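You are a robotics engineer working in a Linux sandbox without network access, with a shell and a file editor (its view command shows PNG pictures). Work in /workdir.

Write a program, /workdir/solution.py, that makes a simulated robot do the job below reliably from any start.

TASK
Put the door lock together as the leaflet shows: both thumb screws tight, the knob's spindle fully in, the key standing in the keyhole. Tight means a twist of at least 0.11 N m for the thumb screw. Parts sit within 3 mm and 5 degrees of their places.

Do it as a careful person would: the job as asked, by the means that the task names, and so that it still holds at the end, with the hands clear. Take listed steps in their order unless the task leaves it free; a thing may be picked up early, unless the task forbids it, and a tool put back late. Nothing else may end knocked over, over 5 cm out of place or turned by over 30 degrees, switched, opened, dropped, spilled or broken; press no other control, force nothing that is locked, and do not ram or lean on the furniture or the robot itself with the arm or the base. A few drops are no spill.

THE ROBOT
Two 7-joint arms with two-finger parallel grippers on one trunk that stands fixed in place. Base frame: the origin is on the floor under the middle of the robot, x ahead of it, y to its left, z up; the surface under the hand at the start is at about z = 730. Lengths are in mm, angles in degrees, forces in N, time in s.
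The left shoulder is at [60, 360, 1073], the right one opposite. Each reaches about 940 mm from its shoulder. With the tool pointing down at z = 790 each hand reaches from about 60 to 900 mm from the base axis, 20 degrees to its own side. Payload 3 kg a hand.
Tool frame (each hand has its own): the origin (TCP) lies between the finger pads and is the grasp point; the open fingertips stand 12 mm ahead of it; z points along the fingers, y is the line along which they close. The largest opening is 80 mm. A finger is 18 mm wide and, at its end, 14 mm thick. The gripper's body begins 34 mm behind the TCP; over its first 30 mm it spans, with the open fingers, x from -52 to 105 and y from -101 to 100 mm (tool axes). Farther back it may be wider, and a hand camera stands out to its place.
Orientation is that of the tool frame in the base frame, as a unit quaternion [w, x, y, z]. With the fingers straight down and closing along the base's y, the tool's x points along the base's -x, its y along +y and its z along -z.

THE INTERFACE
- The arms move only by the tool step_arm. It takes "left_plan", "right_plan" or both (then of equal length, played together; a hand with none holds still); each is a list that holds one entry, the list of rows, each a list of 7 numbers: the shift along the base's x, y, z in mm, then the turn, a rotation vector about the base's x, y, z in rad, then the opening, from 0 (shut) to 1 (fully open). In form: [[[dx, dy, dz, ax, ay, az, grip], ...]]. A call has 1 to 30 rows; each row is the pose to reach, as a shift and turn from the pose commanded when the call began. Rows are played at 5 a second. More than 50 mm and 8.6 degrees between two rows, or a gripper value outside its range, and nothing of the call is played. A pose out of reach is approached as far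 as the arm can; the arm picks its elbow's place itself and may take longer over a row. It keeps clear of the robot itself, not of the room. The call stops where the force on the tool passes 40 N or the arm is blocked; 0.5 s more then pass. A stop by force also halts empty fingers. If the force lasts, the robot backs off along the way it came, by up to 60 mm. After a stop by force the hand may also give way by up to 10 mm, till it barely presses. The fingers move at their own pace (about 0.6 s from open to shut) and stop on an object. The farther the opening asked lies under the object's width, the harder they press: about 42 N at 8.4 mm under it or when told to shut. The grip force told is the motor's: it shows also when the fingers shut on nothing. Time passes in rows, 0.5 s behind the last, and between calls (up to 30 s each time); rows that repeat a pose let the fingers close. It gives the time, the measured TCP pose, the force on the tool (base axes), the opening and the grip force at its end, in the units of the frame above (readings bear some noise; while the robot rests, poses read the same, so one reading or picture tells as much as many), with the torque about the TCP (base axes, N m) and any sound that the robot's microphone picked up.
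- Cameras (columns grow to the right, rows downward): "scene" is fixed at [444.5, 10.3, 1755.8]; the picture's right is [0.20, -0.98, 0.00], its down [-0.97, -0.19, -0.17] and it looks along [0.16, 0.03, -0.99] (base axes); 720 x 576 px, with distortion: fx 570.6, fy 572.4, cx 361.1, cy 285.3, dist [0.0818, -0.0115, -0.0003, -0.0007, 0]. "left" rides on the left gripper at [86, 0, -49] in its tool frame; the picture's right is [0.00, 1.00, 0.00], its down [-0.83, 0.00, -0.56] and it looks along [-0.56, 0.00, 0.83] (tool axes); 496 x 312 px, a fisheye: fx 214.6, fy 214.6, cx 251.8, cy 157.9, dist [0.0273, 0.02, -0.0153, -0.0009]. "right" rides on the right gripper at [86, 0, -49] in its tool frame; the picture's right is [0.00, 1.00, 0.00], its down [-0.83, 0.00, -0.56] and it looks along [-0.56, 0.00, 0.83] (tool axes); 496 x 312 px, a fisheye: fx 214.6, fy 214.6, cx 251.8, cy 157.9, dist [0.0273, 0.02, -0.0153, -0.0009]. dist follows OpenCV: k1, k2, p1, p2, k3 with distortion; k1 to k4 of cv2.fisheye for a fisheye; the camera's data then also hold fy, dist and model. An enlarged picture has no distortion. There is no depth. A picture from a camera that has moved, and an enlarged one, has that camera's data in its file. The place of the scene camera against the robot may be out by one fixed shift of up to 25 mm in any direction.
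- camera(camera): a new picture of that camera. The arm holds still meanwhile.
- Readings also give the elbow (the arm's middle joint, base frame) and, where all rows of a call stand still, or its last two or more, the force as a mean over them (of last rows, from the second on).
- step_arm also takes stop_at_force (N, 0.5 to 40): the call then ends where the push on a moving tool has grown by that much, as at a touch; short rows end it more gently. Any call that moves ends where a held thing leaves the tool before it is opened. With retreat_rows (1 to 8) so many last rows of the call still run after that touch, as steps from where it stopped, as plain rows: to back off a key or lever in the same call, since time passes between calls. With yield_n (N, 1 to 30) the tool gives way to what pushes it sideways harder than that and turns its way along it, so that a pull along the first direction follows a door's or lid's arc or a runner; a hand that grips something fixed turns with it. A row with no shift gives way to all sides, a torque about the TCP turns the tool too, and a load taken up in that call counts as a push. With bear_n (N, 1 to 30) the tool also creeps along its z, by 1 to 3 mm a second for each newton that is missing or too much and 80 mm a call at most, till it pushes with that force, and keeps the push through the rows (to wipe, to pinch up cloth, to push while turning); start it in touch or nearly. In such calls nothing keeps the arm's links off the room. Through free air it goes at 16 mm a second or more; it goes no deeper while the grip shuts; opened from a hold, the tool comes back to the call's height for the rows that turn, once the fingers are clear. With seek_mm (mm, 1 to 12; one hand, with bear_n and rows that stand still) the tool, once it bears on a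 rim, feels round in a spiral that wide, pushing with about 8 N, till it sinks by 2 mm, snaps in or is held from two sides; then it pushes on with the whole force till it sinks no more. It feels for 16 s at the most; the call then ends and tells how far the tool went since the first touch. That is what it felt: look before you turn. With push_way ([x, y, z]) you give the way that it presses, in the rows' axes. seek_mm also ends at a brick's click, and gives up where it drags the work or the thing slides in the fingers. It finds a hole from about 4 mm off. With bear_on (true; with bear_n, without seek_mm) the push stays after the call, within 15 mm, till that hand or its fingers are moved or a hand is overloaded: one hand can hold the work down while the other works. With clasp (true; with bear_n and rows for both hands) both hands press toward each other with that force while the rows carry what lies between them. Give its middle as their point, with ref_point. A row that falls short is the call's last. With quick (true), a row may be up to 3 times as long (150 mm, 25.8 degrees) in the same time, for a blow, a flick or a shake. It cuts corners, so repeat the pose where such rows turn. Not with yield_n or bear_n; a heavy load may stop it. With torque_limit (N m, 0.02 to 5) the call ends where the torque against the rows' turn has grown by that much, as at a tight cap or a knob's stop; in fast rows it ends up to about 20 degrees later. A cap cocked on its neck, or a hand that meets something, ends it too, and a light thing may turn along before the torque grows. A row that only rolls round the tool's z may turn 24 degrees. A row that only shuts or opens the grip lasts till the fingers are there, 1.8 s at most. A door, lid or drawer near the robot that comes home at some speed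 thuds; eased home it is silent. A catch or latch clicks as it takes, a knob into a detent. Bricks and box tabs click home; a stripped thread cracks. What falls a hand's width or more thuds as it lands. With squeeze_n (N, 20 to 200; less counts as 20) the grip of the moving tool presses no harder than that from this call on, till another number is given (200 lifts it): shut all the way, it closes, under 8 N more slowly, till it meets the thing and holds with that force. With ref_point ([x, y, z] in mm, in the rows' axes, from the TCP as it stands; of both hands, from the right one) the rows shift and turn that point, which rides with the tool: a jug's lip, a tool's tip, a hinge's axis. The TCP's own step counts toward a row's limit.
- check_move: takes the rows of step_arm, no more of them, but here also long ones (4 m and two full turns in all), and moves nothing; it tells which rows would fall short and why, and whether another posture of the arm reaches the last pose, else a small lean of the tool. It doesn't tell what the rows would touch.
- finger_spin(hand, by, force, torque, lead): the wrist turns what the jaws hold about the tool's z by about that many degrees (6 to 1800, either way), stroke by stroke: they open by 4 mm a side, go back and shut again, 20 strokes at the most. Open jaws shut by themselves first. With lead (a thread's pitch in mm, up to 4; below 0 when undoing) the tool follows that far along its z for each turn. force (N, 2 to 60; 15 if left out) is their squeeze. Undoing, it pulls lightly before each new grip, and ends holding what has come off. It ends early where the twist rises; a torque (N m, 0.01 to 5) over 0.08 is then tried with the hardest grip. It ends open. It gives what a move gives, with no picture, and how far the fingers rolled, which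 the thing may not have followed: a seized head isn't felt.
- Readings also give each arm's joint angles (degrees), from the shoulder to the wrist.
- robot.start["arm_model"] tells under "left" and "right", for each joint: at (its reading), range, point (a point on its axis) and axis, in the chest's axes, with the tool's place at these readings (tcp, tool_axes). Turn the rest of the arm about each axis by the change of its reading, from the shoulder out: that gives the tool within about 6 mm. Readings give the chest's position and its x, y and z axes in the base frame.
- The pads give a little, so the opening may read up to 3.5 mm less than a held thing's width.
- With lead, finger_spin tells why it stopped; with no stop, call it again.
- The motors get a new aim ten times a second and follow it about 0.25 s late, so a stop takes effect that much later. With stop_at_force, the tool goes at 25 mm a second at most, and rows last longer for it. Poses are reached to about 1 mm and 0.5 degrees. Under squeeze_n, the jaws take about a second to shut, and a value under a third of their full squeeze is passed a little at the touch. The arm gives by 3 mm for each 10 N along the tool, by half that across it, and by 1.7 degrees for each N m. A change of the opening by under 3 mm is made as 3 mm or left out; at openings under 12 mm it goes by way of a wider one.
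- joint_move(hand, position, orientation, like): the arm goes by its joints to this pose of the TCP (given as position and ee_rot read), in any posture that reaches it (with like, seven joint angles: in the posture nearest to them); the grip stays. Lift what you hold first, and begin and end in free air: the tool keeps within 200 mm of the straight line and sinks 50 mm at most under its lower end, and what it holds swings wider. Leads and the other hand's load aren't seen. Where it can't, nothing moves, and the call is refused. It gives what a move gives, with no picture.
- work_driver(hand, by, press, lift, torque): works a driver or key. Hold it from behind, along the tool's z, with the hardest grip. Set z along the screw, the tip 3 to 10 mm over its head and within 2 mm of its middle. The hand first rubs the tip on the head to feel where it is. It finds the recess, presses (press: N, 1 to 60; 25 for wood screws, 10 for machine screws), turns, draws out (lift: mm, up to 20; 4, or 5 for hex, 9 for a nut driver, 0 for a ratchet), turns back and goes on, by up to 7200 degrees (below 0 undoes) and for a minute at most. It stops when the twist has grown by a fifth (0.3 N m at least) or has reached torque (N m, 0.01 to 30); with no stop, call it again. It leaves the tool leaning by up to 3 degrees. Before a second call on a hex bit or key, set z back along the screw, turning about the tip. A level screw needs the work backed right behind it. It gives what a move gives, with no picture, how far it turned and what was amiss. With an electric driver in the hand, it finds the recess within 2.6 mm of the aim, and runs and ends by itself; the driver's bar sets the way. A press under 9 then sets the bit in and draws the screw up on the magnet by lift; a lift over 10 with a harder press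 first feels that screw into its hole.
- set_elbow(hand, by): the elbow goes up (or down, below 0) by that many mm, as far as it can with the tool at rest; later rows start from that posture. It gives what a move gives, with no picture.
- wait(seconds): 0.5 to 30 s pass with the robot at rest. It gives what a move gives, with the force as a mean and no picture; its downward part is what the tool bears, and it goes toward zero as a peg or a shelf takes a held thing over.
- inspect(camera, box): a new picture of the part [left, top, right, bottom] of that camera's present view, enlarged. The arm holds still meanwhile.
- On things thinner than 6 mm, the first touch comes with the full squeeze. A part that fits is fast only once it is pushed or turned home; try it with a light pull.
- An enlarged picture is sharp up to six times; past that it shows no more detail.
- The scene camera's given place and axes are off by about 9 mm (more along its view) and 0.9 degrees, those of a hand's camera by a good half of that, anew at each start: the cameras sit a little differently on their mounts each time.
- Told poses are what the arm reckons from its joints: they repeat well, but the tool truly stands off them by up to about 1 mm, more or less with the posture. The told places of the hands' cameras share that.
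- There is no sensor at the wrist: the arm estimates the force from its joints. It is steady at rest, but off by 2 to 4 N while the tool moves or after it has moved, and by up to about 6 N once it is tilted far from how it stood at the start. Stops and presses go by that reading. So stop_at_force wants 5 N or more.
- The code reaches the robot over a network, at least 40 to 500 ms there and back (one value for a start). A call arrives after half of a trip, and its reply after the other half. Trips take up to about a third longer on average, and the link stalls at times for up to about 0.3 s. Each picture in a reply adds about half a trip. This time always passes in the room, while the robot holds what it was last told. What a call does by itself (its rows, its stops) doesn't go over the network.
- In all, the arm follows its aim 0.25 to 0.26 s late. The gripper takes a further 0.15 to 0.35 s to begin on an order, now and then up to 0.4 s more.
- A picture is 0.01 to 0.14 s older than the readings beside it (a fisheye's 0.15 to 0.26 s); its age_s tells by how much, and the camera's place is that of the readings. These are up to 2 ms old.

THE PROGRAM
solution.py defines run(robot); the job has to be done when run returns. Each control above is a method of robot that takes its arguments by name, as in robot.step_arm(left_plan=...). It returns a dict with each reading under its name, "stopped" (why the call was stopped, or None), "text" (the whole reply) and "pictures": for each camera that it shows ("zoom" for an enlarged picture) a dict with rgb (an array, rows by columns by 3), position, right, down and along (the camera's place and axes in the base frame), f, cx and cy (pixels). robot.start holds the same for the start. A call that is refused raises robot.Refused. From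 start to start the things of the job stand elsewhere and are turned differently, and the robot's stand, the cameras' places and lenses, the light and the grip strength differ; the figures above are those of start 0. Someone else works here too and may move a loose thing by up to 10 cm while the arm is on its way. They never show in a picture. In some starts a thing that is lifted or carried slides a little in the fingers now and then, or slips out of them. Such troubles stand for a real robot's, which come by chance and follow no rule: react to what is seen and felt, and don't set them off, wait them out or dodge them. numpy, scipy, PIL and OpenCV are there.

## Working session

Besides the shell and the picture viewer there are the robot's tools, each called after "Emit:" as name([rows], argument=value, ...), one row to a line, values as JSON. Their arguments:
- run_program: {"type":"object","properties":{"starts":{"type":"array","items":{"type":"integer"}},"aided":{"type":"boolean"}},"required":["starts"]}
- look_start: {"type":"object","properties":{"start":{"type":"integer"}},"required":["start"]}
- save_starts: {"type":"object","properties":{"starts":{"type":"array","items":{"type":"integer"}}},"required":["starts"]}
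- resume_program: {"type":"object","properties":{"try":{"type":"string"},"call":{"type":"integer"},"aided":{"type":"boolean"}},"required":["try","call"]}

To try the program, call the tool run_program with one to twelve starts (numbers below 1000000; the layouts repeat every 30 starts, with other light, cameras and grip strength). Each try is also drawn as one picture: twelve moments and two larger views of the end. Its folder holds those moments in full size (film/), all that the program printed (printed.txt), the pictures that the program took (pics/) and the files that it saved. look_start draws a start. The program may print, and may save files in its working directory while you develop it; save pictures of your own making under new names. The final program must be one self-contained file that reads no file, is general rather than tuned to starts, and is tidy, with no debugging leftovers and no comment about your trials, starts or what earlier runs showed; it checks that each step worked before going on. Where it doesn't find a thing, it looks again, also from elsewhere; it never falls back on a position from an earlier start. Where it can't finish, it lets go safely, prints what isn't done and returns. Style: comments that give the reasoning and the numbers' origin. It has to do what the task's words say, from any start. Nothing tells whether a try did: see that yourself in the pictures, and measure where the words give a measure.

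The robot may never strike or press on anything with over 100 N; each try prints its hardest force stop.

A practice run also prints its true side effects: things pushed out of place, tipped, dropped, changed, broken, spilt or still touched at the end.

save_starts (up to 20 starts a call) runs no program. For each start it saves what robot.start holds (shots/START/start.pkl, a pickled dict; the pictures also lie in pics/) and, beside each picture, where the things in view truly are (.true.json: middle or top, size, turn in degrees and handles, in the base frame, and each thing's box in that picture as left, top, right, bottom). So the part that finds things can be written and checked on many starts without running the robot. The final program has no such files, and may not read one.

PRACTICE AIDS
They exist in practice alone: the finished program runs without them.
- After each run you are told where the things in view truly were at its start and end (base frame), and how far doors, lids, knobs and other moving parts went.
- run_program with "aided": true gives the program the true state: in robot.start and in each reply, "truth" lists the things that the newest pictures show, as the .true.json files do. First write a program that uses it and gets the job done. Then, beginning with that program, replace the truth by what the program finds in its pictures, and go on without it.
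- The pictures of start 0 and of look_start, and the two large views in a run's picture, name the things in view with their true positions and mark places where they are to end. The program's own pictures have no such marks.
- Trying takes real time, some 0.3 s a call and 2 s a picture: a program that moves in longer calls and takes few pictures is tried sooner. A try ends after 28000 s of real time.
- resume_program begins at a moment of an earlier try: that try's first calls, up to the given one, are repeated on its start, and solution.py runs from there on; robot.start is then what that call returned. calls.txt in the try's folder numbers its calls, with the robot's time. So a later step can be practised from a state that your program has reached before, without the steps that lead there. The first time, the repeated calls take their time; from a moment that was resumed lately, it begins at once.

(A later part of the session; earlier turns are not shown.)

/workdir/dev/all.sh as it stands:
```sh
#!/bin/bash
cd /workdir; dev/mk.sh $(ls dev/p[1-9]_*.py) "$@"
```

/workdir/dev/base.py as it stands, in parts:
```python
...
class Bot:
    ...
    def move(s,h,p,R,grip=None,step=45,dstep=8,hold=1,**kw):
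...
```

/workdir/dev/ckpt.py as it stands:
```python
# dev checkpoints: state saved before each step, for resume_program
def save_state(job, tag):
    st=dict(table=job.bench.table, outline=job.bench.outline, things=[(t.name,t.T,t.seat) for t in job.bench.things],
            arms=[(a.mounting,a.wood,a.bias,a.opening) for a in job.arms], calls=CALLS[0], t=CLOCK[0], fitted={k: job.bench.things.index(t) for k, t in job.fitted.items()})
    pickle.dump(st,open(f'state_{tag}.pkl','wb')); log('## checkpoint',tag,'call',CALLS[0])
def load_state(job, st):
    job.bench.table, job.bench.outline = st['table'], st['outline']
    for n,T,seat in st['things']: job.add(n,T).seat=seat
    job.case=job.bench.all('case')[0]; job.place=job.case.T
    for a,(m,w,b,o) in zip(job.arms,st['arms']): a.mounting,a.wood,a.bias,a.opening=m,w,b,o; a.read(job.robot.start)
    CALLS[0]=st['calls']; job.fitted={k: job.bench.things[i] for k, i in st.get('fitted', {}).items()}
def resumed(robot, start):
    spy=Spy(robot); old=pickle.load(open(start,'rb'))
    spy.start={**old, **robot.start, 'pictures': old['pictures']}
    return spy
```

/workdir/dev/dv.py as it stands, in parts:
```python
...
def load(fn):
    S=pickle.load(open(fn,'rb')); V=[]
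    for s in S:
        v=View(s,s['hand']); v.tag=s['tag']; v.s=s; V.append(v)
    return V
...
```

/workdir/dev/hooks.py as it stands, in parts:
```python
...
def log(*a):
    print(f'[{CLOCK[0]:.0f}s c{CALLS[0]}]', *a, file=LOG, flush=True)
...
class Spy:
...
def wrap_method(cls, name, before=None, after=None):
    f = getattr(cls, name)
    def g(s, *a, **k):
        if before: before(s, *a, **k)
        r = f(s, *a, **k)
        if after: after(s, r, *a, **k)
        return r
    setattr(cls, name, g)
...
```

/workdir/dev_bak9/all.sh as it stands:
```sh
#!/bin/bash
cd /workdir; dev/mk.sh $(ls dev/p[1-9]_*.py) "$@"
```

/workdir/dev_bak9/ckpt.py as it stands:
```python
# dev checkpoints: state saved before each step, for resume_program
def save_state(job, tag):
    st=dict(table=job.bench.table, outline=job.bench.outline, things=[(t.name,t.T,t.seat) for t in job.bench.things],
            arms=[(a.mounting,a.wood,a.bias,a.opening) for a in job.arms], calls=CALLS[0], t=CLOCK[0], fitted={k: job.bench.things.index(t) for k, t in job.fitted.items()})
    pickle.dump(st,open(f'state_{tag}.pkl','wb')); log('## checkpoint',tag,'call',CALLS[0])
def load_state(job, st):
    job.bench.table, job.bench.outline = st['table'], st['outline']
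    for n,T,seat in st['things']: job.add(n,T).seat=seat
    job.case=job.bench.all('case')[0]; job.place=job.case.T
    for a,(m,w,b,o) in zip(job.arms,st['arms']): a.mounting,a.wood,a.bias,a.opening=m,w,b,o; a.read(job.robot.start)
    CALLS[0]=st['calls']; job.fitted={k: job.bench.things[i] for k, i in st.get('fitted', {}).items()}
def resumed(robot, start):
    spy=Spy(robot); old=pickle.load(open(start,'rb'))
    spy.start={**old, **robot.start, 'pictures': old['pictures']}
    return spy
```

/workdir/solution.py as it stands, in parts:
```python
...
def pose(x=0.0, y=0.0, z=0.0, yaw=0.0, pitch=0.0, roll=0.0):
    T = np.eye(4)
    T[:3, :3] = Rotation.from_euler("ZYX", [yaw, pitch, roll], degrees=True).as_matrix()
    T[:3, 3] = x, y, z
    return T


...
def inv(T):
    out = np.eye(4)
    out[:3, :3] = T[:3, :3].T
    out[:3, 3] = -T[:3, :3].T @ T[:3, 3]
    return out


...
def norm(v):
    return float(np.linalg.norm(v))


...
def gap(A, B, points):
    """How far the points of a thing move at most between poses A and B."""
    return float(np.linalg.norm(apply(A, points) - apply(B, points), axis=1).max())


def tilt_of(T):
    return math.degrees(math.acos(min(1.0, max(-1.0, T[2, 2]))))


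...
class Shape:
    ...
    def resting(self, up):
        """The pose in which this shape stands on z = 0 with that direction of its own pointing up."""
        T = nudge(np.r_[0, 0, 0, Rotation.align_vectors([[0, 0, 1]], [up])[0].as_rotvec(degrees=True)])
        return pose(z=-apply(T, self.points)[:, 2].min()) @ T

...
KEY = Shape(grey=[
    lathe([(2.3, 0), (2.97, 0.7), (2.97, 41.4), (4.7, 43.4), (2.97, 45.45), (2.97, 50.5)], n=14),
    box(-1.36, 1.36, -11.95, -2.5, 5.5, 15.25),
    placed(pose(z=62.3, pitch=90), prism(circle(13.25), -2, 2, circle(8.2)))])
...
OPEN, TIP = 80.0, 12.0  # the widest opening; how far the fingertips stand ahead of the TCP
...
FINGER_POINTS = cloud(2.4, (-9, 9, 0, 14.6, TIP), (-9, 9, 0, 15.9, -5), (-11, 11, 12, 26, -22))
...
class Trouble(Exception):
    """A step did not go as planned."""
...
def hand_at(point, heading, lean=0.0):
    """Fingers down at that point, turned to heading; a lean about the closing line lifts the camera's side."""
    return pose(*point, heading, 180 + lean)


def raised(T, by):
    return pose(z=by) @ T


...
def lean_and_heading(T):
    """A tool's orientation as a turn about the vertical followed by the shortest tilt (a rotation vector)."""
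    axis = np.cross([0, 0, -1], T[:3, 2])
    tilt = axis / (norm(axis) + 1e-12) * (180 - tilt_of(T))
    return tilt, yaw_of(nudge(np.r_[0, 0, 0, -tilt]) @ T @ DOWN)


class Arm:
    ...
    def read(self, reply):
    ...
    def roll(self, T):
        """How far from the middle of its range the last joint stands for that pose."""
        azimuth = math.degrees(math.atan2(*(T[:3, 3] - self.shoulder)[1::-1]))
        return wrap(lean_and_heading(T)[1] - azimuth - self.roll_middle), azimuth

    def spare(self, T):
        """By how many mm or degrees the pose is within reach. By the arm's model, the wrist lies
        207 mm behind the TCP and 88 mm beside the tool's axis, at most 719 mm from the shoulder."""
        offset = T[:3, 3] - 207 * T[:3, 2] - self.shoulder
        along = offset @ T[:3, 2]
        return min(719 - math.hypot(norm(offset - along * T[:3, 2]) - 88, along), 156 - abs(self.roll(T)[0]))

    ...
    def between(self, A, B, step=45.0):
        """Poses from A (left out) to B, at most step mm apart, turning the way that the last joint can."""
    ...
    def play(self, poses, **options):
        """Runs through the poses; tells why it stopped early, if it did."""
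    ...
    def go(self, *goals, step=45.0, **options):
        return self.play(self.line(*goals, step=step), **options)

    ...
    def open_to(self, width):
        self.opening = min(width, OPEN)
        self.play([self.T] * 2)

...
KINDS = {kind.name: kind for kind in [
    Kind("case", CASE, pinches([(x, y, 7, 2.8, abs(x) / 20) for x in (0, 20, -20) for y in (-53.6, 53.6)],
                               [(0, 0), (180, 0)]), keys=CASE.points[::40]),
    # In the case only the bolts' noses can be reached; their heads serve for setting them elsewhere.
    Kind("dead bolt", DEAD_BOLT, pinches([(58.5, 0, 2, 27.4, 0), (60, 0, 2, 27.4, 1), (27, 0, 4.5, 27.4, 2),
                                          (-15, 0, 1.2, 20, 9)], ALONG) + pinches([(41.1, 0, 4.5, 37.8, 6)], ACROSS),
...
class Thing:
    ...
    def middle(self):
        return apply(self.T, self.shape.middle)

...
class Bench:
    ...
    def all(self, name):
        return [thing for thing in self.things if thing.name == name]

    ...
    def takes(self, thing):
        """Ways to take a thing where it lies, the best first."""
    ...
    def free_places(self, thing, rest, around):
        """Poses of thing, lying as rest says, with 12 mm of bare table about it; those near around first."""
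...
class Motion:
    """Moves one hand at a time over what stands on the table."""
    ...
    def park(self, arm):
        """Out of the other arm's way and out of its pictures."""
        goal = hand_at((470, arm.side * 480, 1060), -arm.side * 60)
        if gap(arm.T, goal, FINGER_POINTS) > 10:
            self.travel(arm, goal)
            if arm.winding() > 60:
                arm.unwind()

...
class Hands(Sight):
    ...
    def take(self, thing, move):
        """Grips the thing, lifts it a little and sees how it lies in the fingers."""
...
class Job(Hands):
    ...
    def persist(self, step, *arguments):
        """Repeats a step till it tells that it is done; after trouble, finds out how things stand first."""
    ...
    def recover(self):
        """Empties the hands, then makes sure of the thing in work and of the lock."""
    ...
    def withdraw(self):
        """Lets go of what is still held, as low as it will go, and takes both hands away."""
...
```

```bash
cd /workdir && cat > dev/stress.py <<'E'
# dev only: opens the fingers at a random point of a carry
DICE = np.random.default_rng(); DROPPED = {}; CHANCE = {'key': 1.0, 'thumb screw': 0.6, 'lever': 0.35, 'case': 0.3}
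NAMES = {'lock case': 'case', 'lock lever': 'lever', 'square-holed follower': 'follower', 'latch spring': 'spring', 'lock cover': 'cover', 'door knob': 'knob', 'iron key': 'key'}
_travel = Motion.travel
def travel(s, arm, goal, opening=None):
    t = arm.load
    if t and id(t) not in DROPPED and norm((goal - arm.T)[:2, 3]) > 40:
        DROPPED[id(t)] = 1
        if DICE.random() < CHANCE.get(t.name, 0.55):
            def follow(poses):
                del arm.follow
                k = int(DICE.uniform(0.0, 0.8) * len(poses)); arm.play(poses[:k])
                arm.opening = min(OPEN, arm.width + 14); arm.play(poses[k:k + 3]); arm.play([arm.T] * 2)
                log('DROP', t.name, t.middle.round(), 'share', round(k / len(poses), 2))
                arm.go(raised(arm.T, 25)); arm.open_to(0)
                raise Trouble('injected drop')
            arm.follow = follow
    return _travel(s, arm, goal, opening)
Motion.travel = travel
def _truth(s, r, t):
    c = [x for x in getattr(s.robot, 'truth', []) if NAMES.get(x['name'], x['name']) == t.name]
    if c:
        x = min(c, key=lambda x: norm(x['centre'] - t.middle)); log('    truth', x['centre'], 'tilt', x.get('tilt'), 'off', round(norm(x['centre'] - t.middle), 1))
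    else: log('    truth: not in view')
wrap_method(Job, 'find_again', None, _truth)
wrap_method(Job, 'offer', lambda s, arm: log('offer', arm.name), lambda s, r, arm: log('offered', arm.load.T[:3, 3], 'tilt', round(tilt_of(arm.load.T), 1), arm.angles))
E
cat > dev/e18.py <<'E'
# key only: drop it, find it, hand it over, put it back into its holder
def run(robot):
    job = Job(Spy(robot)); job.persist(job.get_bearings); job.place = job.case.T
    key = job.bench.all('key')[0]; holder = job.bench.all('screw holder')[0]
    seat = inv(job.case.T) @ holder.T @ pose(15, 0, 6)
    for k in range(3):
        try:
            key.seat = None; move = job.bench.takes(key)[0]; job.take(key, move); arm = move.arm
            spot = next(itertools.islice(job.bench.free_places(key, KEY.resting((1, 0, 0)), key.middle + DICE.normal(0, 90, 3)), 3, None))[:3, 3]
            _travel(job, arm, pose(*spot[:2], job.bench.table + 110) @ hand_at((0, 0, 0), lean_and_heading(arm.T)[1]))
            arm.open_to(30); log('DROP', key.middle); arm.load = None; job.recover()
            job.persist(job.install, 'key', seat); log('ROUND DONE', k)
        except (Stuck, Trouble): break
    job.withdraw()
E
sed -i "s/^_travel = Motion.travel/_travel = Motion.travel/" dev/stress.py
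cat > dev/nodrop.py <<'E'
Motion.travel = _travel
E
dev/all.sh dev/hooks.py dev/ckpt.py dev/stress.py dev/nodrop.py dev/e18.py && python -c "import ast;ast.parse(open('solution.py').read())"
```

```text
(no output)
```

Emit:
run_program(starts=[121,123,127,129], aided=true)

```text
start 121: the program ran to its end; ended at 1357 s after 565 calls; force stops 0; side effects: none; picture: runs/036_start121/film.png
truly, at the start (base frame, mm): lock case middle [693.0, 50.0, 742.0], turned 123.0 degrees; dead bolt middle [599.0, 369.0, 737.0], turned -68.0 degrees; latch bolt middle [689.0, 338.0, 737.0], turned 98.0 degrees; square-holed follower middle [686.0, -128.0, 739.0], turned -162.0 degrees; latch spring middle [611.0, 224.0, 737.0], turned -9.0 degrees; lock lever middle [781.0, 335.0, 751.0], turned 0.0 degrees; lock lever middle [781.0, 280.0, 751.0], turned 0.0 degrees; lock lever middle [781.0, 225.0, 751.0], turned 0.0 degrees; lock cover middle [815.0, -306.0, 746.0], turned -88.0 degrees; door knob middle [567.0, -212.0, 767.0], turned 50.0 degrees; iron key middle [675.0, -304.0, 774.0], turned -108.0 degrees; thumb screw middle [703.0, -219.0, 767.0], turned -108.0 degrees; thumb screw middle [689.0, -262.0, 767.0], turned -108.0 degrees; screw holder middle [680.0, -290.0, 748.0], turned -108.0 degrees; cover holder middle [811.0, -187.0, 739.0], turned -93.0 degrees; lever holder middle [785.0, 280.0, 740.0], turned -90.0 degrees
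truly, at the end (base frame, mm): lock case middle [693.0, 50.0, 742.0], turned 123.0 degrees; dead bolt middle [599.0, 369.0, 737.0], turned -68.0 degrees; latch bolt middle [689.0, 338.0, 737.0], turned 98.0 degrees; square-holed follower middle [686.0, -128.0, 739.0], turned -162.0 degrees; latch spring middle [611.0, 224.0, 737.0], turned -9.0 degrees; lock lever middle [781.0, 335.0, 751.0], turned 0.0 degrees; lock lever middle [781.0, 280.0, 751.0], turned 0.0 degrees; lock lever middle [781.0, 225.0, 751.0], turned 0.0 degrees; lock cover middle [815.0, -306.0, 746.0], turned -88.0 degrees; door knob middle [567.0, -212.0, 767.0], turned 50.0 degrees; iron key middle [644.0, -39.0, 734.0], turned -135.0 degrees; thumb screw middle [703.0, -219.0, 767.0], turned -108.0 degrees; thumb screw middle [689.0, -262.0, 767.0], turned -108.0 degrees; screw holder middle [680.0, -290.0, 748.0], turned -108.0 degrees
Trying again: the right hand did not get where it was sent (None).
Trying again: the right hand did not get where it was sent (None).
Trying again: the right hand did not get where it was sent (None).
Trying again: the right hand did not get where it was sent (None).
Trying again: the right hand did not get where it was sent (None).
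Trying again: the right hand did not get where it was sent (None).
Trying again: the right hand did not get where it was sent (None).
Trying again: the right hand did not get where it was sent (None).
Trying again: the right hand did not get where it was sent (None).
Trying again: the right hand did not get where it was sent (None).
Trying again: the right hand did not get where it was sent (None).
Trying again: the right hand did not get where it was sent (None).

start 123: the program ran to its end; ended at 2569 s after 1007 calls; force stops 0; side effects: none; picture: runs/036_start123/film.png
truly, at the start (base frame, mm): lock case middle [728.0, 76.0, 742.0], turned -2.0 degrees; dead bolt middle [644.0, 469.0, 737.0], turned -39.0 degrees; latch bolt middle [603.0, 21.0, 737.0], turned 84.0 degrees; square-holed follower middle [648.0, 335.0, 739.0], turned 119.0 degrees; latch spring middle [568.0, 269.0, 737.0], turned 79.0 degrees; lock lever middle [781.0, 307.0, 751.0], turned -13.0 degrees; lock lever middle [769.0, 253.0, 751.0], turned -13.0 degrees; lock lever middle [757.0, 200.0, 751.0], turned -13.0 degrees; lock cover middle [763.0, -267.0, 737.0], turned -4.0 degrees; door knob middle [685.0, -395.0, 767.0], turned 60.0 degrees; iron key middle [626.0, -227.0, 774.0], turned -82.0 degrees; thumb screw middle [614.0, -138.0, 767.0], turned -82.0 degrees; thumb screw middle [620.0, -182.0, 767.0], turned -82.0 degrees; lever holder middle [772.0, 253.0, 740.0], turned -103.0 degrees; screw holder middle [624.0, -212.0, 748.0], turned -82.0 degrees; cover holder middle [791.0, -138.0, 739.0], turned -107.0 degrees
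truly, at the end (base frame, mm): lock case middle [728.0, 76.0, 742.0], turned -2.0 degrees; dead bolt middle [644.0, 469.0, 737.0], turned -39.0 degrees; latch bolt middle [603.0, 21.0, 737.0], turned 84.0 degrees; square-holed follower middle [648.0, 335.0, 739.0], turned 119.0 degrees; latch spring middle [568.0, 269.0, 737.0], turned 79.0 degrees; lock lever middle [781.0, 307.0, 751.0], turned -13.0 degrees; lock lever middle [769.0, 253.0, 751.0], turned -13.0 degrees; lock lever middle [757.0, 200.0, 751.0], turned -13.0 degrees; lock cover middle [763.0, -267.0, 737.0], turned -4.0 degrees; door knob middle [685.0, -395.0, 767.0], turned 60.0 degrees; iron key middle [620.0, 7.0, 734.0], turned -158.0 degrees; thumb screw middle [614.0, -137.0, 767.0], turned -82.0 degrees; thumb screw middle [620.0, -182.0, 767.0], turned -82.0 degrees; screw holder middle [623.0, -211.0, 748.0], turned -82.0 degrees
Trying again: the right hand did not get where it was sent (None).
Trying again: the right hand did not get where it was sent (None).
Trying again: the right hand did not get where it was sent (None).
Trying again: the right hand did not get where it was sent (None).
Trying again: the right hand did not get where it was sent (None).
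Trying again: the right hand did not get where it was sent (None).
Trying again: the right hand did not get where it was sent (None).
Trying again: the right hand did not get where it was sent (None).
Trying again: the right hand did not get where it was sent (None).
Trying again: the right hand did not get where it was sent (None).
Trying again: the right hand did not get where it was sent (None).
Trying again: the right hand did not get where it was sent (None).
Trying again: the right hand did not get where it was sent (None).
Trying again: the right hand did not get where it was sent (None).
Trying again: the right hand did not get where it was sent (None).
Trying again: the right hand did not get where it was sent (None).
Trying again: the right hand did not get where it was sent (None).
Trying again: the right hand did not get where it was sent (None).
Trying again: the right hand did not get where it was sent (None).
Trying again: the right hand did not get where it was sent (None).

start 127: the program ran to its end; ended at 1228 s after 498 calls; force stops 0; side effects: none; picture: runs/036_start127/film.png
truly, at the start (base frame, mm): lock case middle [649.0, -1.0, 742.0], turned 87.0 degrees; dead bolt middle [703.0, 180.0, 737.0], turned 74.0 degrees; latch bolt middle [657.0, 400.0, 737.0], turned -129.0 degrees; square-holed follower middle [599.0, 162.0, 739.0], turned -66.0 degrees; latch spring middle [808.0, 20.0, 737.0], turned 2.0 degrees; lock lever middle [803.0, 359.0, 751.0], turned -2.0 degrees; lock lever middle [801.0, 304.0, 751.0], turned -2.0 degrees; lock lever middle [798.0, 249.0, 751.0], turned -2.0 degrees; lock cover middle [792.0, -241.0, 751.0], turned -106.0 degrees; door knob middle [574.0, -297.0, 767.0], turned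 89.0 degrees; iron key middle [665.0, -302.0, 774.0], turned -87.0 degrees; thumb screw middle [661.0, -212.0, 767.0], turned -87.0 degrees; thumb screw middle [663.0, -257.0, 767.0], turned -87.0 degrees; screw holder middle [664.0, -287.0, 748.0], turned -87.0 degrees; cover holder middle [794.0, -167.0, 739.0], turned -109.0 degrees; lever holder middle [804.0, 304.0, 740.0], turned -92.0 degrees
truly, at the end (base frame, mm): lock case middle [649.0, -1.0, 742.0], turned 87.0 degrees; dead bolt middle [703.0, 180.0, 737.0], turned 74.0 degrees; latch bolt middle [657.0, 400.0, 737.0], turned -129.0 degrees; square-holed follower middle [599.0, 162.0, 739.0], turned -66.0 degrees; latch spring middle [808.0, 20.0, 737.0], turned 2.0 degrees; lock lever middle [803.0, 359.0, 751.0], turned -2.0 degrees; lock lever middle [801.0, 304.0, 751.0], turned -2.0 degrees; lock lever middle [798.0, 249.0, 751.0], turned -2.0 degrees; lock cover middle [792.0, -241.0, 751.0], turned -106.0 degrees; door knob middle [574.0, -297.0, 767.0], turned 89.0 degrees; iron key middle [644.0, -106.0, 734.0], turned 69.0 degrees; thumb screw middle [661.0, -212.0, 767.0], turned -87.0 degrees; thumb screw middle [663.0, -257.0, 767.0], turned -87.0 degrees; screw holder middle [664.0, -287.0, 748.0], turned -87.0 degrees
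Trying again: the right hand did not get where it was sent (None).
Trying again: the right hand did not get where it was sent (None).
Trying again: the right hand did not get where it was sent (None).
Trying again: the right hand did not get where it was sent (None).
Trying again: the right hand did not get where it was sent (None).
Trying again: the right hand did not get where it was sent (None).
Trying again: the right hand did not get where it was sent (None).
Trying again: the right hand did not get where it was sent (None).
Trying again: the right hand did not get where it was sent (None).
Trying again: the right hand did not get where it was sent (None).
Trying again: the right hand did not get where it was sent (None).
Trying again: the right hand did not get where it was sent (None).

start 129: the program ran to its end; ended at 419 s after 185 calls; force stops 0; side effects: rim key on the floor; picture: runs/036_start129/film.png
truly, at the start (base frame, mm): lock case middle [807.0, 80.0, 742.0], turned 118.0 degrees; dead bolt middle [643.0, 352.0, 737.0], turned 72.0 degrees; latch bolt middle [657.0, 110.0, 737.0], turned 69.0 degrees; square-holed follower middle [682.0, -32.0, 739.0], turned -72.0 degrees; latch spring middle [579.0, -98.0, 737.0], turned -162.0 degrees; lock lever middle [737.0, 441.0, 751.0], turned 4.0 degrees; lock lever middle [741.0, 386.0, 751.0], turned 4.0 degrees; lock lever middle [746.0, 331.0, 751.0], turned 4.0 degrees; lock cover middle [813.0, -200.0, 750.0], turned 113.0 degrees; door knob middle [723.0, -339.0, 767.0], turned 88.0 degrees; iron key middle [680.0, -197.0, 774.0], turned -92.0 degrees; thumb screw middle [684.0, -107.0, 767.0], turned -92.0 degrees; thumb screw middle [682.0, -152.0, 767.0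], turned -92.0 degrees; screw holder middle [681.0, -182.0, 748.0], turned -92.0 degrees; lever holder middle [745.0, 386.0, 740.0], turned -86.0 degrees; cover holder middle [813.0, -122.0, 739.0], turned -73.0 degrees
truly, at the end (base frame, mm): lock case middle [807.0, 80.0, 742.0], turned 118.0 degrees; dead bolt middle [643.0, 352.0, 737.0], turned 72.0 degrees; latch bolt middle [657.0, 110.0, 737.0], turned 69.0 degrees; square-holed follower middle [682.0, -32.0, 739.0], turned -72.0 degrees; latch spring middle [579.0, -98.0, 737.0], turned -162.0 degrees; lock lever middle [737.0, 441.0, 751.0], turned 4.0 degrees; lock lever middle [741.0, 386.0, 751.0], turned 4.0 degrees; lock lever middle [746.0, 331.0, 751.0], turned 4.0 degrees; lock cover middle [813.0, -200.0, 750.0], turned 113.0 degrees; door knob middle [723.0, -339.0, 767.0], turned 88.0 degrees; iron key middle [310.0, 310.0, 4.0], turned -3.0 degrees; thumb screw middle [684.0, -107.0, 767.0], turned -92.0 degrees; thumb screw middle [682.0, -152.0, 767.0], turned -92.0 degrees; lever holder middle [745.0, 386.0, 740.0], turned -86.0 degrees
```

```bash
cd /workdir; for n in 121 123 127 129; do echo "=== $n"; grep -v '  fit' runs/036_start$n/log.txt | sed -n '/DROP/,$p' | cut -c1-260 | head -24; done; grep -n 'ROUND DONE' runs/036*/log.txt; python - <<'E'
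import pickle
s=pickle.load(open('/workdir/shots/1/start.pkl','rb'))
print(s['arm_model']['right'])
E
```

```text
=== 121
[150s c80] DROP [ 705.82 -440.31  812.08]
[154s c82] find again case [694.    49.61 742.42]
[167s c88] found again case [694.14  49.59 742.4 ] tilt 0
[167s c88]     truth [693.0, 50.0, 742.0] tilt 0 off 1.3
[167s c88] find again key [ 705.82 -440.31  812.08]
[173s c89] unwind left 272
[179s c90] unwound 15
[209s c111] examined key [ 659.82 -450.31  734.41] -> [ 658.09 -449.73  734.03] tilt 90 s 0.61
[209s c111] found again key [ 658.09 -449.73  734.03] tilt 90
[209s c111]     truth [657.0, -450.0, 734.0] tilt 89 off 1.1
[209s c111] == key right cost 4.0 at [ 658. -450.  734.] tilt 90 grasp [-8.44  2.32 28.06] [-24. -86.  -0. -15.] 15.0 0 wind 32
[231s c120] offer right
[240s c122]   ! step_arm {} right hand out of reach, approached as far as the arm can: row 4 (row 4: joint 2, 5 at its end (1 is at the shoulder); short by 14.0 mm and 4.0 degrees)
[240s c122] TROUBLE the right hand did not get where it was sent (None)
[240s c122] set_down key [ 612. -497.  744.] tilt 99
[252s c128] find again key [ 638.   -470.    737.81]
[264s c135] examined key [ 638.   -470.    737.81] -> [ 642.21 -475.79  734.05] tilt 89 s 0.64
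[264s c135] found again key [ 642.21 -475.79  734.05] tilt 89
[264s c135]     truth [642.0, -476.0, 734.0] tilt 89 off 0.3
[264s c135] find again case [694.14  49.59 742.4 ]
[277s c136] unwind right 235
[282s c137] unwound 32
[292s c142] found again case [694.01  49.57 742.51] tilt 0
[292s c142]     truth [693.0, 50.0, 742.0] tilt 0 off 1.2
=== 123
[157s c78] DROP [669.71 -83.33 813.4 ]
[161s c80] find again case [727.22  75.6  742.43]
[176s c86] found again case [727.27  75.73 742.34] tilt 0
[176s c86]     truth [728.0, 76.0, 742.0] tilt 0 off 0.9
[176s c86] find again key [669.71 -83.33 813.4 ]
[183s c87] unwind left 128
[186s c88] unwound 16
[219s c107] examined key [633.71 -87.33 747.76] -> [633.21 -86.87 742.38] tilt 88 s 0.69
[219s c107] found again key [633.21 -86.87 742.38] tilt 88
[219s c107]     truth [634.0, -86.0, 743.0] tilt 88 off 1.3
[219s c107] == key right cost 9.7 at [633. -87. 742.] tilt 88 grasp [ 0.01  3.62 18.61] [-118.    0.    0.   90.] 12 0.5 wind 43
[245s c117] set_down key [ 600. -496.  767.] tilt 114
[262s c125] find again key [ 606.11 -529.37  751.78]
[278s c132] examined key [ 606.11 -529.37  751.78] -> [ 614.57 -525.55  733.86] tilt 89 s 0.69
[278s c132] found again key [ 614.57 -525.55  733.86] tilt 89
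[278s c132]     truth [616.0, -526.0, 734.0] tilt 89 off 1.5
[278s c132] == key right cost 8.0 at [ 615. -526.  734.] tilt 89 grasp [ 8.91  1.89 28.12] [ -19.   87.    0. -168.] 10 0 wind 65
[305s c142] offer right
[315s c144]   ! step_arm {} right hand out of reach, approached as far as the arm can: row 6 (row 6: joint 5 at its end (1 is at the shoulder); short by 5.0 mm and 1.0 degrees)
[315s c144] TROUBLE the right hand did not get where it was sent (None)
[315s c144] set_down key [ 581. -498.  739.] tilt 95
[329s c150] find again key [ 606.   -470.    735.33]
[342s c157] examined key [ 606.   -470.    735.33] -> [ 604.91 -470.27  734.41] tilt 89 s 0.65
[342s c157] found again key [ 604.91 -470.27  734.41] tilt 89
=== 127
[160s c84] DROP [ 633.03 -404.2   813.65]
[164s c86] find again case [647.33  -1.18 742.01]
[175s c91] found again case [648.41  -0.67 741.45] tilt 0
[175s c91]     truth [649.0, -1.0, 742.0] tilt 0 off 0.9
[175s c91] find again key [ 633.03 -404.2   813.65]
[214s c111] examined key [ 603.03 -434.2   734.07] -> [ 602.19 -435.41  734.2 ] tilt 89 s 0.67
[214s c111] found again key [ 602.19 -435.41  734.2 ] tilt 89
[214s c111]     truth [603.0, -436.0, 734.0] tilt 89 off 1.0
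[214s c111] == key right cost 9.1 at [ 602. -435.  734.] tilt 89 grasp [-8.11  1.99 28.15] [-21. -86.  -0. -14.] 15.0 0 wind 58
[239s c120] offer right
[249s c122]   ! step_arm {} right hand out of reach, approached as far as the arm can: row 6 (row 6: joint 2, 5 at its end (1 is at the shoulder); short by 8.0 mm and 3.0 degrees)
[249s c122] TROUBLE the right hand did not get where it was sent (None)
[249s c122] set_down key [ 602. -505.  740.] tilt 96
[260s c128] find again key [ 606.   -468.    735.95]
[275s c135] examined key [ 606.   -468.    735.95] -> [ 606.37 -469.03  734.47] tilt 89 s 0.65
[275s c135] found again key [ 606.37 -469.03  734.47] tilt 89
[275s c135]     truth [607.0, -469.0, 734.0] tilt 89 off 0.8
[275s c135] find again case [648.41  -0.67 741.45]
[296s c140] found again case [648.57  -0.66 741.42] tilt 0
[296s c140]     truth [649.0, -1.0, 742.0] tilt 0 off 0.8
[296s c140] find again key [ 606.37 -469.03  734.47]
[315s c148] examined key [ 606.37 -469.03  734.47] -> [ 606.29 -468.72  734.07] tilt 89 s 0.66
[315s c148] found again key [ 606.29 -468.72  734.07] tilt 89
[315s c148]     truth [607.0, -469.0, 734.0] tilt 89 off 0.8
=== 129
[158s c90] DROP [ 623.4  -221.5   813.48]
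[160s c91]   ! step_arm {} heard: thud, thud
[162s c92] find again case [806.65  78.67 742.29]
[175s c98] found again case [806.65  78.72 742.28] tilt 0
[175s c98]     truth [807.0, 80.0, 742.0] tilt 0 off 1.4
[175s c98] find again key [ 623.4  -221.5   813.48]
[181s c99] unwind left 271
[186s c100] unwound 15
[217s c119] examined key [ 731.4  -159.5   776.09] -> [ 750.21 -183.86  748.08] tilt 73 s 0.35
[242s c126] examined key [ 719.4  -181.5   789.09] -> [ 745.22 -173.77  750.49] tilt 102 s 0.33
[267s c133] examined key [ 729.4  -211.5   789.09] -> [ 751.8  -184.84  743.71] tilt 79 s 0.4
[292s c140] examined key [ 623.4  -221.5   813.48] -> [ 647.82 -200.3   750.44] tilt 84 s 0.25
[357s c170] examined key [648.  108.  738.6] -> [648.1  111.07 740.08] tilt 85 s 0.28
[381s c177] examined key [666.   128.   803.09] -> [647.72 110.06 740.27] tilt 88 s 0.28
[405s c184] examined key [636.   78.  738.6] -> [641.61  95.18 738.9 ] tilt 85 s 0.25
[405s c184] STUCK the key cannot be found
runs/036_start123/log.txt:1330:[1317s c528] ROUND DONE 0
{'at': [8.51, -0.92, 6.32, 125.88, 0.12, 54.96, 14.74], 'range': [[-164.0, 164.0], [-99.0, 99.0], [-164.0, 164.0], [6.0, 174.0], [-164.0, 164.0], [-33.0, 179.0], [-209.0, 119.0]], 'point': [[60.0, -360.0, 0.0], [60.0, -360.0, 0.0], [55.0, -360.7, 316.0], [134.7, -339.6, 317.3], [484.7, -247.3, 164.8], [484.7, -247.3, 164.8], [569.9, -224.8, 57.9]], 'axis': [[0.0, 0.0, 1.0], [-0.1479, 0.989, 0.0], [-0.0159, -0.0024, 0.9999], [-0.2559, 0.9667, -0.0018], [0.7924, 0.2087, -0.5732], [-0.2548, 0.967, -0.0001], [0.0013, 0.0003, -1.0]], 'slides': [False, False, False, False, False, False, False], 'tcp': [570.1, -224.8, -42.1], 'tool_axes': [[-1.0, -0.0003, -0.0013], [-0.0003, 1.0, 0.0003], [0.0013, 0.0003, -1.0]]}
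```

```bash
cd /workdir && grep -v '  fit' runs/036_start123/log.txt | grep -B22 'ROUND DONE' | cut -c1-220; grep -h 'step_arm {}' runs/036*/log.txt | cut -c1-200 | sed 's/.*can: //' | sort | uniq -c | sort -rn | head -12; grep -h '== key' runs/036*/log.txt | cut -c1-150 | head -50
```

```text
[1201s c474] unwind right 222
[1205s c475] unwound 20
[1216s c480] found again case [727.39  75.62 742.19] tilt 0
[1216s c480]     truth [728.0, 76.0, 742.0] tilt 0 off 0.7
[1216s c480] find again key [ 604.89 -499.86  733.38]
[1222s c481] unwind left 114
[1224s c482] unwound 15
[1238s c489] examined key [ 604.89 -499.86  733.38] -> [ 604.73 -500.22  734.01] tilt 89 s 0.69
[1238s c489] found again key [ 604.73 -500.22  734.01] tilt 89
[1238s c489]     truth [606.0, -500.0, 734.0] tilt 89 off 1.3
[1238s c489] == key right cost 12.3 at [ 605. -500.  734.] tilt 89 grasp [10.36  2.1  31.46] [ -21.  102.    0. -169.] 15.0 0 wind 48
[1261s c498] offer right
[1271s c501]   held [ -87.18  -18.91  136.83   -1.11   -0.02 -153.38] None
[1271s c501] offered [640.02  59.32 867.12] tilt 1.0 [0.1, 48.8, 34.3, 117.4, 163.6, 79.7, -199.1]
[1271s c501] == key left cost 8.0 at [641.  59. 905.] tilt 1 grasp [-0.   -2.27 67.28] [27. -0.  0. 90.] 13.0 0 wind 15
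[1292s c511] unwind right 116
[1294s c512] unwound 15
[1296s c514]   held [ -86.98  -19.69  151.56    0.28    0.03 -152.14] None
[1296s c514] insert key
[1307s c521]   ! step_arm {'stop_at_force': 7} stopped in row 6 (left hand): the force on the tool changed by as much as was asked
[1312s c522]   ! step_arm {'bear_n': 7, 'seek_mm': 2, 'push_way': [0, 0, -1]} the left tool went since the first touch: [2.0, 0.2, -29.6] | stopped in row 2 (left hand): it sank and bears again, or is held from two sides
[1317s c528] seated key [ 0.53  0.93  1.59 -0.15  0.08  0.29]
[1317s c528] ROUND DONE 0
      2 row 23 (row 23: joint 5 at its end (1 is at the shoulder); short by 13.0 mm and 2.0 degrees)
      2 row 18 (row 18: joint 5 at its end (1 is at the shoulder); short by 6.0 mm and 1.0 degrees)
      2 row 1 (row 1: joint 5 at its end (1 is at the shoulder); short by 13.0 mm and 3.0 degrees)
      2 row 1 (row 1: joint 5 at its end (1 is at the shoulder); short by 11.0 mm and 2.0 degrees)
      2 row 1 (row 1: joint 5 at its end (1 is at the shoulder); short by 10.0 mm and 2.0 degrees)
      1 row 9 (row 9: joint 5, 7 at its end (1 is at the shoulder); short by 7.0 mm and 3.0 degrees)
      1 row 6 (row 6: joint 5 at its end (1 is at the shoulder); short by 5.0 mm and 1.0 degrees)
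      1 row 6 (row 6: joint 2, 5 at its end (1 is at the shoulder); short by 8.0 mm and 3.0 degrees)
      1 row 5 (row 5: joint 5 at its end (1 is at the shoulder); short by 14.0 mm and 4.0 degrees)
      1 row 4 (row 4: joint 5 at its end (1 is at the shoulder); short by 14.0 mm and 4.0 degrees)
      1 row 4 (row 4: joint 5 at its end (1 is at the shoulder); short by 10.0 mm and 2.0 degrees)
      1 row 4 (row 4: joint 2, 5 at its end (1 is at the shoulder); short by 14.0 mm and 4.0 degrees)
[128s c67] == key right cost 0.0 at [ 676. -306.  773.] tilt 0 grasp [-0.  -0.  64.5] [ 0. -0.  0. 90.] 13.0 0 wind 1
[209s c111] == key right cost 4.0 at [ 658. -450.  734.] tilt 90 grasp [-8.44  2.32 28.06] [-24. -86.  -0. -15.] 15.0 0 wind 32
[313s c151] == key right cost 4.0 at [ 642. -476.  734.] tilt 89 grasp [-8.91  1.55 28.18] [-15. -88.  -0. -10.] 15.0 0 wind 3
[412s c190] == key right cost 5.2 at [ 639. -471.  733.] tilt 90 grasp [-9.15  1.62 28.06] [-16. -88.  -0. -10.] 15.0 0 wind 40
[516s c231] == key right cost 5.6 at [ 610. -471.  734.] tilt 89 grasp [-8.85  2.15 32.16] [-21. -86.  -0. -14.] 15.0 0 wind 44
[619s c272] == key right cost 7.2 at [ 609. -531.  733.] tilt 89 grasp [-9.17  2.1  28.1 ] [-20. -87.  -0. -13.] 15.0 0 wind 40
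[716s c311] == key right cost 7.3 at [ 638. -531.  733.] tilt 88 grasp [-9.49  1.9  28.3 ] [-17. -86.  -0. -11.] 15.0 0 wind 5
[816s c350] == key right cost 8.2 at [ 609. -501.  734.] tilt 89 grasp [-9.13  2.17 28.21] [-21. -86.  -0. -13.] 15.0 0 wind 40
[915s c390] == key right cost 7.4 at [ 608. -532.  734.] tilt 89 grasp [-9.02  1.81 32.15] [-18. -87.  -0. -11.] 15.0 0 wind 46
[1016s c429] == key right cost 9.4 at [ 639. -500.  733.] tilt 89 grasp [-9.4   1.65 28.21] [-15. -87.  -0. -10.] 15.0 0 wind 45
[1112s c469] == key right cost 13.0 at [ 609. -471.  734.] tilt 89 grasp [-8.94  1.85 28.16] [-18. -87.  -0. -12.] 15.0 0 wind 39
[1216s c509] == key right cost 9.2 at [ 609. -530.  734.] tilt 89 grasp [-8.86  2.06 28.12] [-20. -87.  -0. -13.] 15.0 0 wind 48
[1317s c550] == key right cost 18.1 at [ 609. -529.  733.] tilt 88 grasp [-9.65 -2.13 28.39] [ 19. -86.   0.  12.] 15.0 0 wind 40
[132s c65] == key right cost 0.0 at [ 625. -228.  773.] tilt 0 grasp [-0.  -0.  64.5] [ 0. -0.  0. 90.] 13.0 0 wind 29
[219s c107] == key right cost 9.7 at [633. -87. 742.] tilt 88 grasp [ 0.01  3.62 18.61] [-118.    0.    0.   90.] 12 0.5 wind 43
[278s c132] == key right cost 8.0 at [ 615. -526.  734.] tilt 89 grasp [ 8.91  1.89 28.12] [ -19.   87.    0. -168.] 10 0 wind 65
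[388s c172] == key right cost 4.4 at [ 605. -470.  734.] tilt 89 grasp [ 8.71  1.77 28.15] [ -18.   87.    0. -168.] 15.0 0 wind 21
[491s c211] == key right cost 5.5 at [ 603. -469.  734.] tilt 89 grasp [ 8.69  1.67 28.14] [ -17.   88.    0. -169.] 15.0 0 wind 48
[595s c250] == key right cost 4.8 at [ 607. -500.  733.] tilt 89 grasp [ 9.1   1.93 28.09] [ -19.   87.    0. -168.] 15.0 0 wind 21
[705s c291] == key right cost 5.5 at [ 605. -470.  734.] tilt 89 grasp [ 8.89  1.7  32.14] [ -17.   88.    0. -169.] 15.0 0 wind 39
[814s c331] == key right cost 5.3 at [ 604. -501.  734.] tilt 89 grasp [ 8.75  1.79 32.22] [ -18.   87.    0. -168.] 15.0 0 wind 60
[918s c371] == key right cost 6.4 at [ 604. -528.  734.] tilt 89 grasp [ 8.68  1.78 28.1 ] [ -18.   88.    0. -168.] 15.0 0 wind 40
[1020s c410] == key right cost 10.2 at [ 635. -499.  734.] tilt 89 grasp [ 8.69  1.59 28.22] [ -16.   87.    0. -170.] 15.0 0 wind 38
[1129s c449] == key right cost 5.1 at [ 604. -530.  734.] tilt 89 grasp [ 8.42  1.65 32.17] [ -17.   87.    0. -169.] 15.0 0 wind 61
[1238s c489] == key right cost 12.3 at [ 605. -500.  734.] tilt 89 grasp [10.36  2.1  31.46] [ -21.  102.    0. -169.] 15.0 0 wind 48
[1271s c501] == key left cost 8.0 at [641.  59. 905.] tilt 1 grasp [-0.   -2.27 67.28] [27. -0.  0. 90.] 13.0 0 wind 15
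[1317s c528] == key right cost 3.7 at [ 624. -227.  772.] tilt 0 grasp [-0.   0.  64.5] [ -0.  -0.  -0. -90.] 13.0 0 wind 15
[1408s c571] == key right cost 6.3 at [ 681. -103.  742.] tilt 88 grasp [ 0.01  2.92 27.32] [-103.    0.    0.  -90.] 15.0 2.5 wind 11
[1470s c595] == key right cost 4.0 at [ 606. -527.  734.] tilt 89 grasp [ 8.85  1.87 28.14] [ -18.   87.    0. -168.] 15.0 0 wind 29
[1582s c636] == key right cost 5.7 at [ 636. -500.  734.] tilt 89 grasp [ 8.61  1.83 32.16] [ -18.   87.    0. -168.] 15.0 0 wind 34
[1690s c676] == key right cost 4.6 at [ 634. -500.  734.] tilt 89 grasp [ 8.66  1.79 28.12] [ -18.   87.    0. -168.] 15.0 0 wind 17
[1788s c714] == key right cost 5.0 at [ 604. -470.  734.] tilt 89 grasp [ 8.83  1.76 32.19] [ -17.   87.    0. -169.] 15.0 0 wind 31
[1895s c753] == key right cost 5.9 at [ 605. -501.  734.] tilt 89 grasp [ 8.71  1.83 28.2 ] [ -18.   87.    0. -168.] 15.0 0 wind 60
[1999s c793] == key right cost 6.3 at [ 605. -471.  733.] tilt 89 grasp [ 9.06  1.79 28.17] [ -17.   87.    0. -169.] 15.0 0 wind 38
[2106s c832] == key right cost 7.8 at [ 605. -470.  733.] tilt 89 grasp [ 9.3   1.84 32.22] [ -17.   87.    0. -169.] 15.0 0 wind 62
[2209s c872] == key right cost 7.3 at [ 606. -530.  733.] tilt 89 grasp [ 9.11  1.55 28.21] [ -15.   87.    0. -170.] 15.0 0 wind 40
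[2312s c911] == key right cost 8.9 at [ 576. -499.  734.] tilt 89 grasp [ 8.58  1.86 32.13] [ -19.   87.    0. -168.] 15.0 0 wind 26
[2414s c950] == key right cost 8.4 at [ 605. -500.  734.] tilt 89 grasp [ 8.61  1.74 32.14] [ -18.   87.    0. -169.] 15.0 0 wind 5
[2524s c990] == key right cost 10.7 at [ 604. -531.  734.] tilt 89 grasp [ 8.79  1.73 28.12] [ -17.   88.    0. -169.] 15.0 0 wind 49
[136s c71] == key right cost 0.0 at [ 664. -302.  773.] tilt 0 grasp [-0.  -0.  64.5] [ 0. -0.  0. 90.] 13.0 0 wind 0
[214s c111] == key right cost 9.1 at [ 602. -435.  734.] tilt 89 grasp [-8.11  1.99 28.15] [-21. -86.  -0. -14.] 15.0 0 wind 58
[315s c148] == key right cost 4.0 at [ 606. -469.  734.] tilt 89 grasp [-8.28  1.96 28.17] [-21. -86.  -0. -13.] 15.0 0 wind 145
[411s c185] == key right cost 5.2 at [ 604. -497.  734.] tilt 89 grasp [-8.13 -1.71 28.18] [ 18. -87.   0.  12.] 15.0 0 wind 47
[504s c221] == key right cost 4.9 at [ 604. -499.  734.] tilt 89 grasp [-8.02  2.03 28.14] [-22. -86.  -0. -14.] 15.0 0 wind 4
[604s c258] == key right cost 4.9 at [ 607. -468.  734.] tilt 89 grasp [-7.78  1.81 32.14] [-20. -87.  -0. -13.] 15.0 0 wind 69
[698s c295] == key right cost 8.6 at [ 606. -530.  734.] tilt 89 grasp [-8.12  1.52 28.18] [-16. -87.  -0. -11.] 15.0 0 wind 26
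[793s c332] == key right cost 10.5 at [ 574. -499.  734.] tilt 89 grasp [-9.79  2.56 27.39] [ -26. -101.   -0.  -15.] 15.0 0 wind 5
[901s c372] == key right cost 8.6 at [ 608. -498.  734.] tilt 89 grasp [-7.9   1.69 28.1 ] [-19. -87.  -0. -12.] 15.0 0 wind 24
[999s c409] == key right cost 8.5 at [ 638. -498.  734.] tilt 89 grasp [-8.    1.97 32.11] [-21. -87.  -0. -14.] 15.0 0 wind 52
[1093s c446] == key right cost 6.6 at [ 638. -498.  734.] tilt 89 grasp [-8.18  1.72 32.12] [-18. -87.  -0. -12.] 15.0 0 wind 50
```

```bash
cd /workdir && cat > dev/e19.py <<'E'
# free-air test of the hand-over poses
def run(robot):
    job = Job(Spy(robot)); rng = np.random.default_rng(int(robot.start['left_position'][0] * 10))
    grasp = pose(-8.5, 0, 28) @ pose(pitch=90)  # tool z along the key's x, tool x toward the tip
    for giver, taker in (job.arms, job.arms[::-1]):
        job.park(taker)
        for direction in (60, 90, 90, 75, 105):
            try:
                start = hand_at((rng.uniform(560, 720), giver.side * rng.uniform(0, 450), 880), rng.uniform(0, 360))
                if giver.spare(start) < 5: start = start @ pose(yaw=60)
                job.travel(giver, start); giver.open_to(6)
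                K = pose(640, 0, 870, -giver.side * direction); T = K @ grasp
                stopped = giver.play([*giver.between(giver.T, T, 30), T])
                log('giver', giver.name, direction, 'from', round(giver.roll(start)[0]), 'gap', round(gap(giver.T, T, FINGER_POINTS), 1), giver.angles, 'spare', round(giver.spare(T)))
                for g in KINDS['key'].grasps[:2]:
                    G = K @ g.T
                    if taker.spare(G) > 5:
                        job.travel(taker, raised(G, 110), 30); taker.go(raised(G, 30)); taker.go(G, step=8, stop_at_force=7)
                        log('   taker', round(lean_and_heading(g.T)[1]), 'gap', round(gap(taker.T, G, FINGER_POINTS), 1), taker.angles)
                        taker.go(raised(G, 110))
                giver.go(giver.T @ pose(z=-110)); job.park(taker); job.park(giver)
            except Trouble: job.park(taker)
E
dev/all.sh dev/hooks.py dev/ckpt.py dev/e19.py && python -c "import ast;ast.parse(open('solution.py').read())"
```

```text
(no output)
```

Emit:
run_program(starts=[121,123], aided=true)

```text
start 121: the program ran to its end; ended at 470 s after 173 calls; force stops 0; side effects: none; picture: runs/037_start121/film.png
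truly, at the start (base frame, mm): lock case middle [693.0, 50.0, 742.0], turned 123.0 degrees; dead bolt middle [599.0, 369.0, 737.0], turned -68.0 degrees; latch bolt middle [689.0, 338.0, 737.0], turned 98.0 degrees; square-holed follower middle [686.0, -128.0, 739.0], turned -162.0 degrees; latch spring middle [611.0, 224.0, 737.0], turned -9.0 degrees; lock lever middle [781.0, 335.0, 751.0], turned 0.0 degrees; lock lever middle [781.0, 280.0, 751.0], turned 0.0 degrees; lock lever middle [781.0, 225.0, 751.0], turned 0.0 degrees; lock cover middle [815.0, -306.0, 746.0], turned -88.0 degrees; door knob middle [567.0, -212.0, 767.0], turned 50.0 degrees; iron key middle [675.0, -304.0, 774.0], turned -108.0 degrees; thumb screw middle [703.0, -219.0, 767.0], turned -108.0 degrees; thumb screw middle [689.0, -262.0, 767.0], turned -108.0 degrees; screw holder middle [680.0, -290.0, 748.0], turned -108.0 degrees; cover holder middle [811.0, -187.0, 739.0], turned -93.0 degrees; lever holder middle [785.0, 280.0, 740.0], turned -90.0 degrees
truly, at the end (base frame, mm): lock case middle [693.0, 50.0, 742.0], turned 123.0 degrees; dead bolt middle [599.0, 369.0, 737.0], turned -68.0 degrees; latch bolt middle [689.0, 338.0, 737.0], turned 98.0 degrees; square-holed follower middle [686.0, -128.0, 739.0], turned -162.0 degrees; latch spring middle [611.0, 224.0, 737.0], turned -9.0 degrees; lock lever middle [781.0, 335.0, 751.0], turned 0.0 degrees; lock lever middle [781.0, 280.0, 751.0], turned 0.0 degrees; lock lever middle [781.0, 225.0, 751.0], turned 0.0 degrees; lock cover middle [815.0, -306.0, 746.0], turned -88.0 degrees; door knob middle [546.0, -231.0, 745.0], turned 93.0 degrees; iron key middle [675.0, -304.0, 774.0], turned -108.0 degrees; thumb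 screw middle [703.0, -219.0, 767.0], turned -108.0 degrees; thumb screw middle [689.0, -262.0, 767.0], turned -108.0 degrees; screw holder middle [680.0, -290.0, 748.0], turned -108.0 degrees

start 123: the program ran to its end; ended at 490 s after 172 calls; force stops 0; side effects: none; picture: runs/037_start123/film.png
truly, at the start (base frame, mm): lock case middle [728.0, 76.0, 742.0], turned -2.0 degrees; dead bolt middle [644.0, 469.0, 737.0], turned -39.0 degrees; latch bolt middle [603.0, 21.0, 737.0], turned 84.0 degrees; square-holed follower middle [648.0, 335.0, 739.0], turned 119.0 degrees; latch spring middle [568.0, 269.0, 737.0], turned 79.0 degrees; lock lever middle [781.0, 307.0, 751.0], turned -13.0 degrees; lock lever middle [769.0, 253.0, 751.0], turned -13.0 degrees; lock lever middle [757.0, 200.0, 751.0], turned -13.0 degrees; lock cover middle [763.0, -267.0, 737.0], turned -4.0 degrees; door knob middle [685.0, -395.0, 767.0], turned 60.0 degrees; iron key middle [626.0, -227.0, 774.0], turned -82.0 degrees; thumb screw middle [614.0, -138.0, 767.0], turned -82.0 degrees; thumb screw middle [620.0, -182.0, 767.0], turned -82.0 degrees; lever holder middle [772.0, 253.0, 740.0], turned -103.0 degrees; screw holder middle [624.0, -212.0, 748.0], turned -82.0 degrees; cover holder middle [791.0, -138.0, 739.0], turned -107.0 degrees
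truly, at the end (base frame, mm): lock case middle [728.0, 76.0, 742.0], turned -2.0 degrees; dead bolt middle [644.0, 469.0, 737.0], turned -39.0 degrees; latch bolt middle [603.0, 21.0, 737.0], turned 84.0 degrees; square-holed follower middle [648.0, 335.0, 739.0], turned 119.0 degrees; latch spring middle [568.0, 269.0, 737.0], turned 79.0 degrees; lock lever middle [781.0, 307.0, 751.0], turned -13.0 degrees; lock lever middle [769.0, 253.0, 751.0], turned -13.0 degrees; lock lever middle [757.0, 200.0, 751.0], turned -13.0 degrees; lock cover middle [763.0, -267.0, 737.0], turned -4.0 degrees; door knob middle [685.0, -395.0, 767.0], turned 60.0 degrees; iron key middle [623.0, -235.0, 774.0], turned -84.0 degrees; thumb screw middle [614.0, -146.0, 767.0], turned -84.0 degrees; thumb screw middle [620.0, -191.0, 767.0], turned -82.0 degrees; screw holder middle [623.0, -220.0, 748.0], turned -83.0 degrees
```

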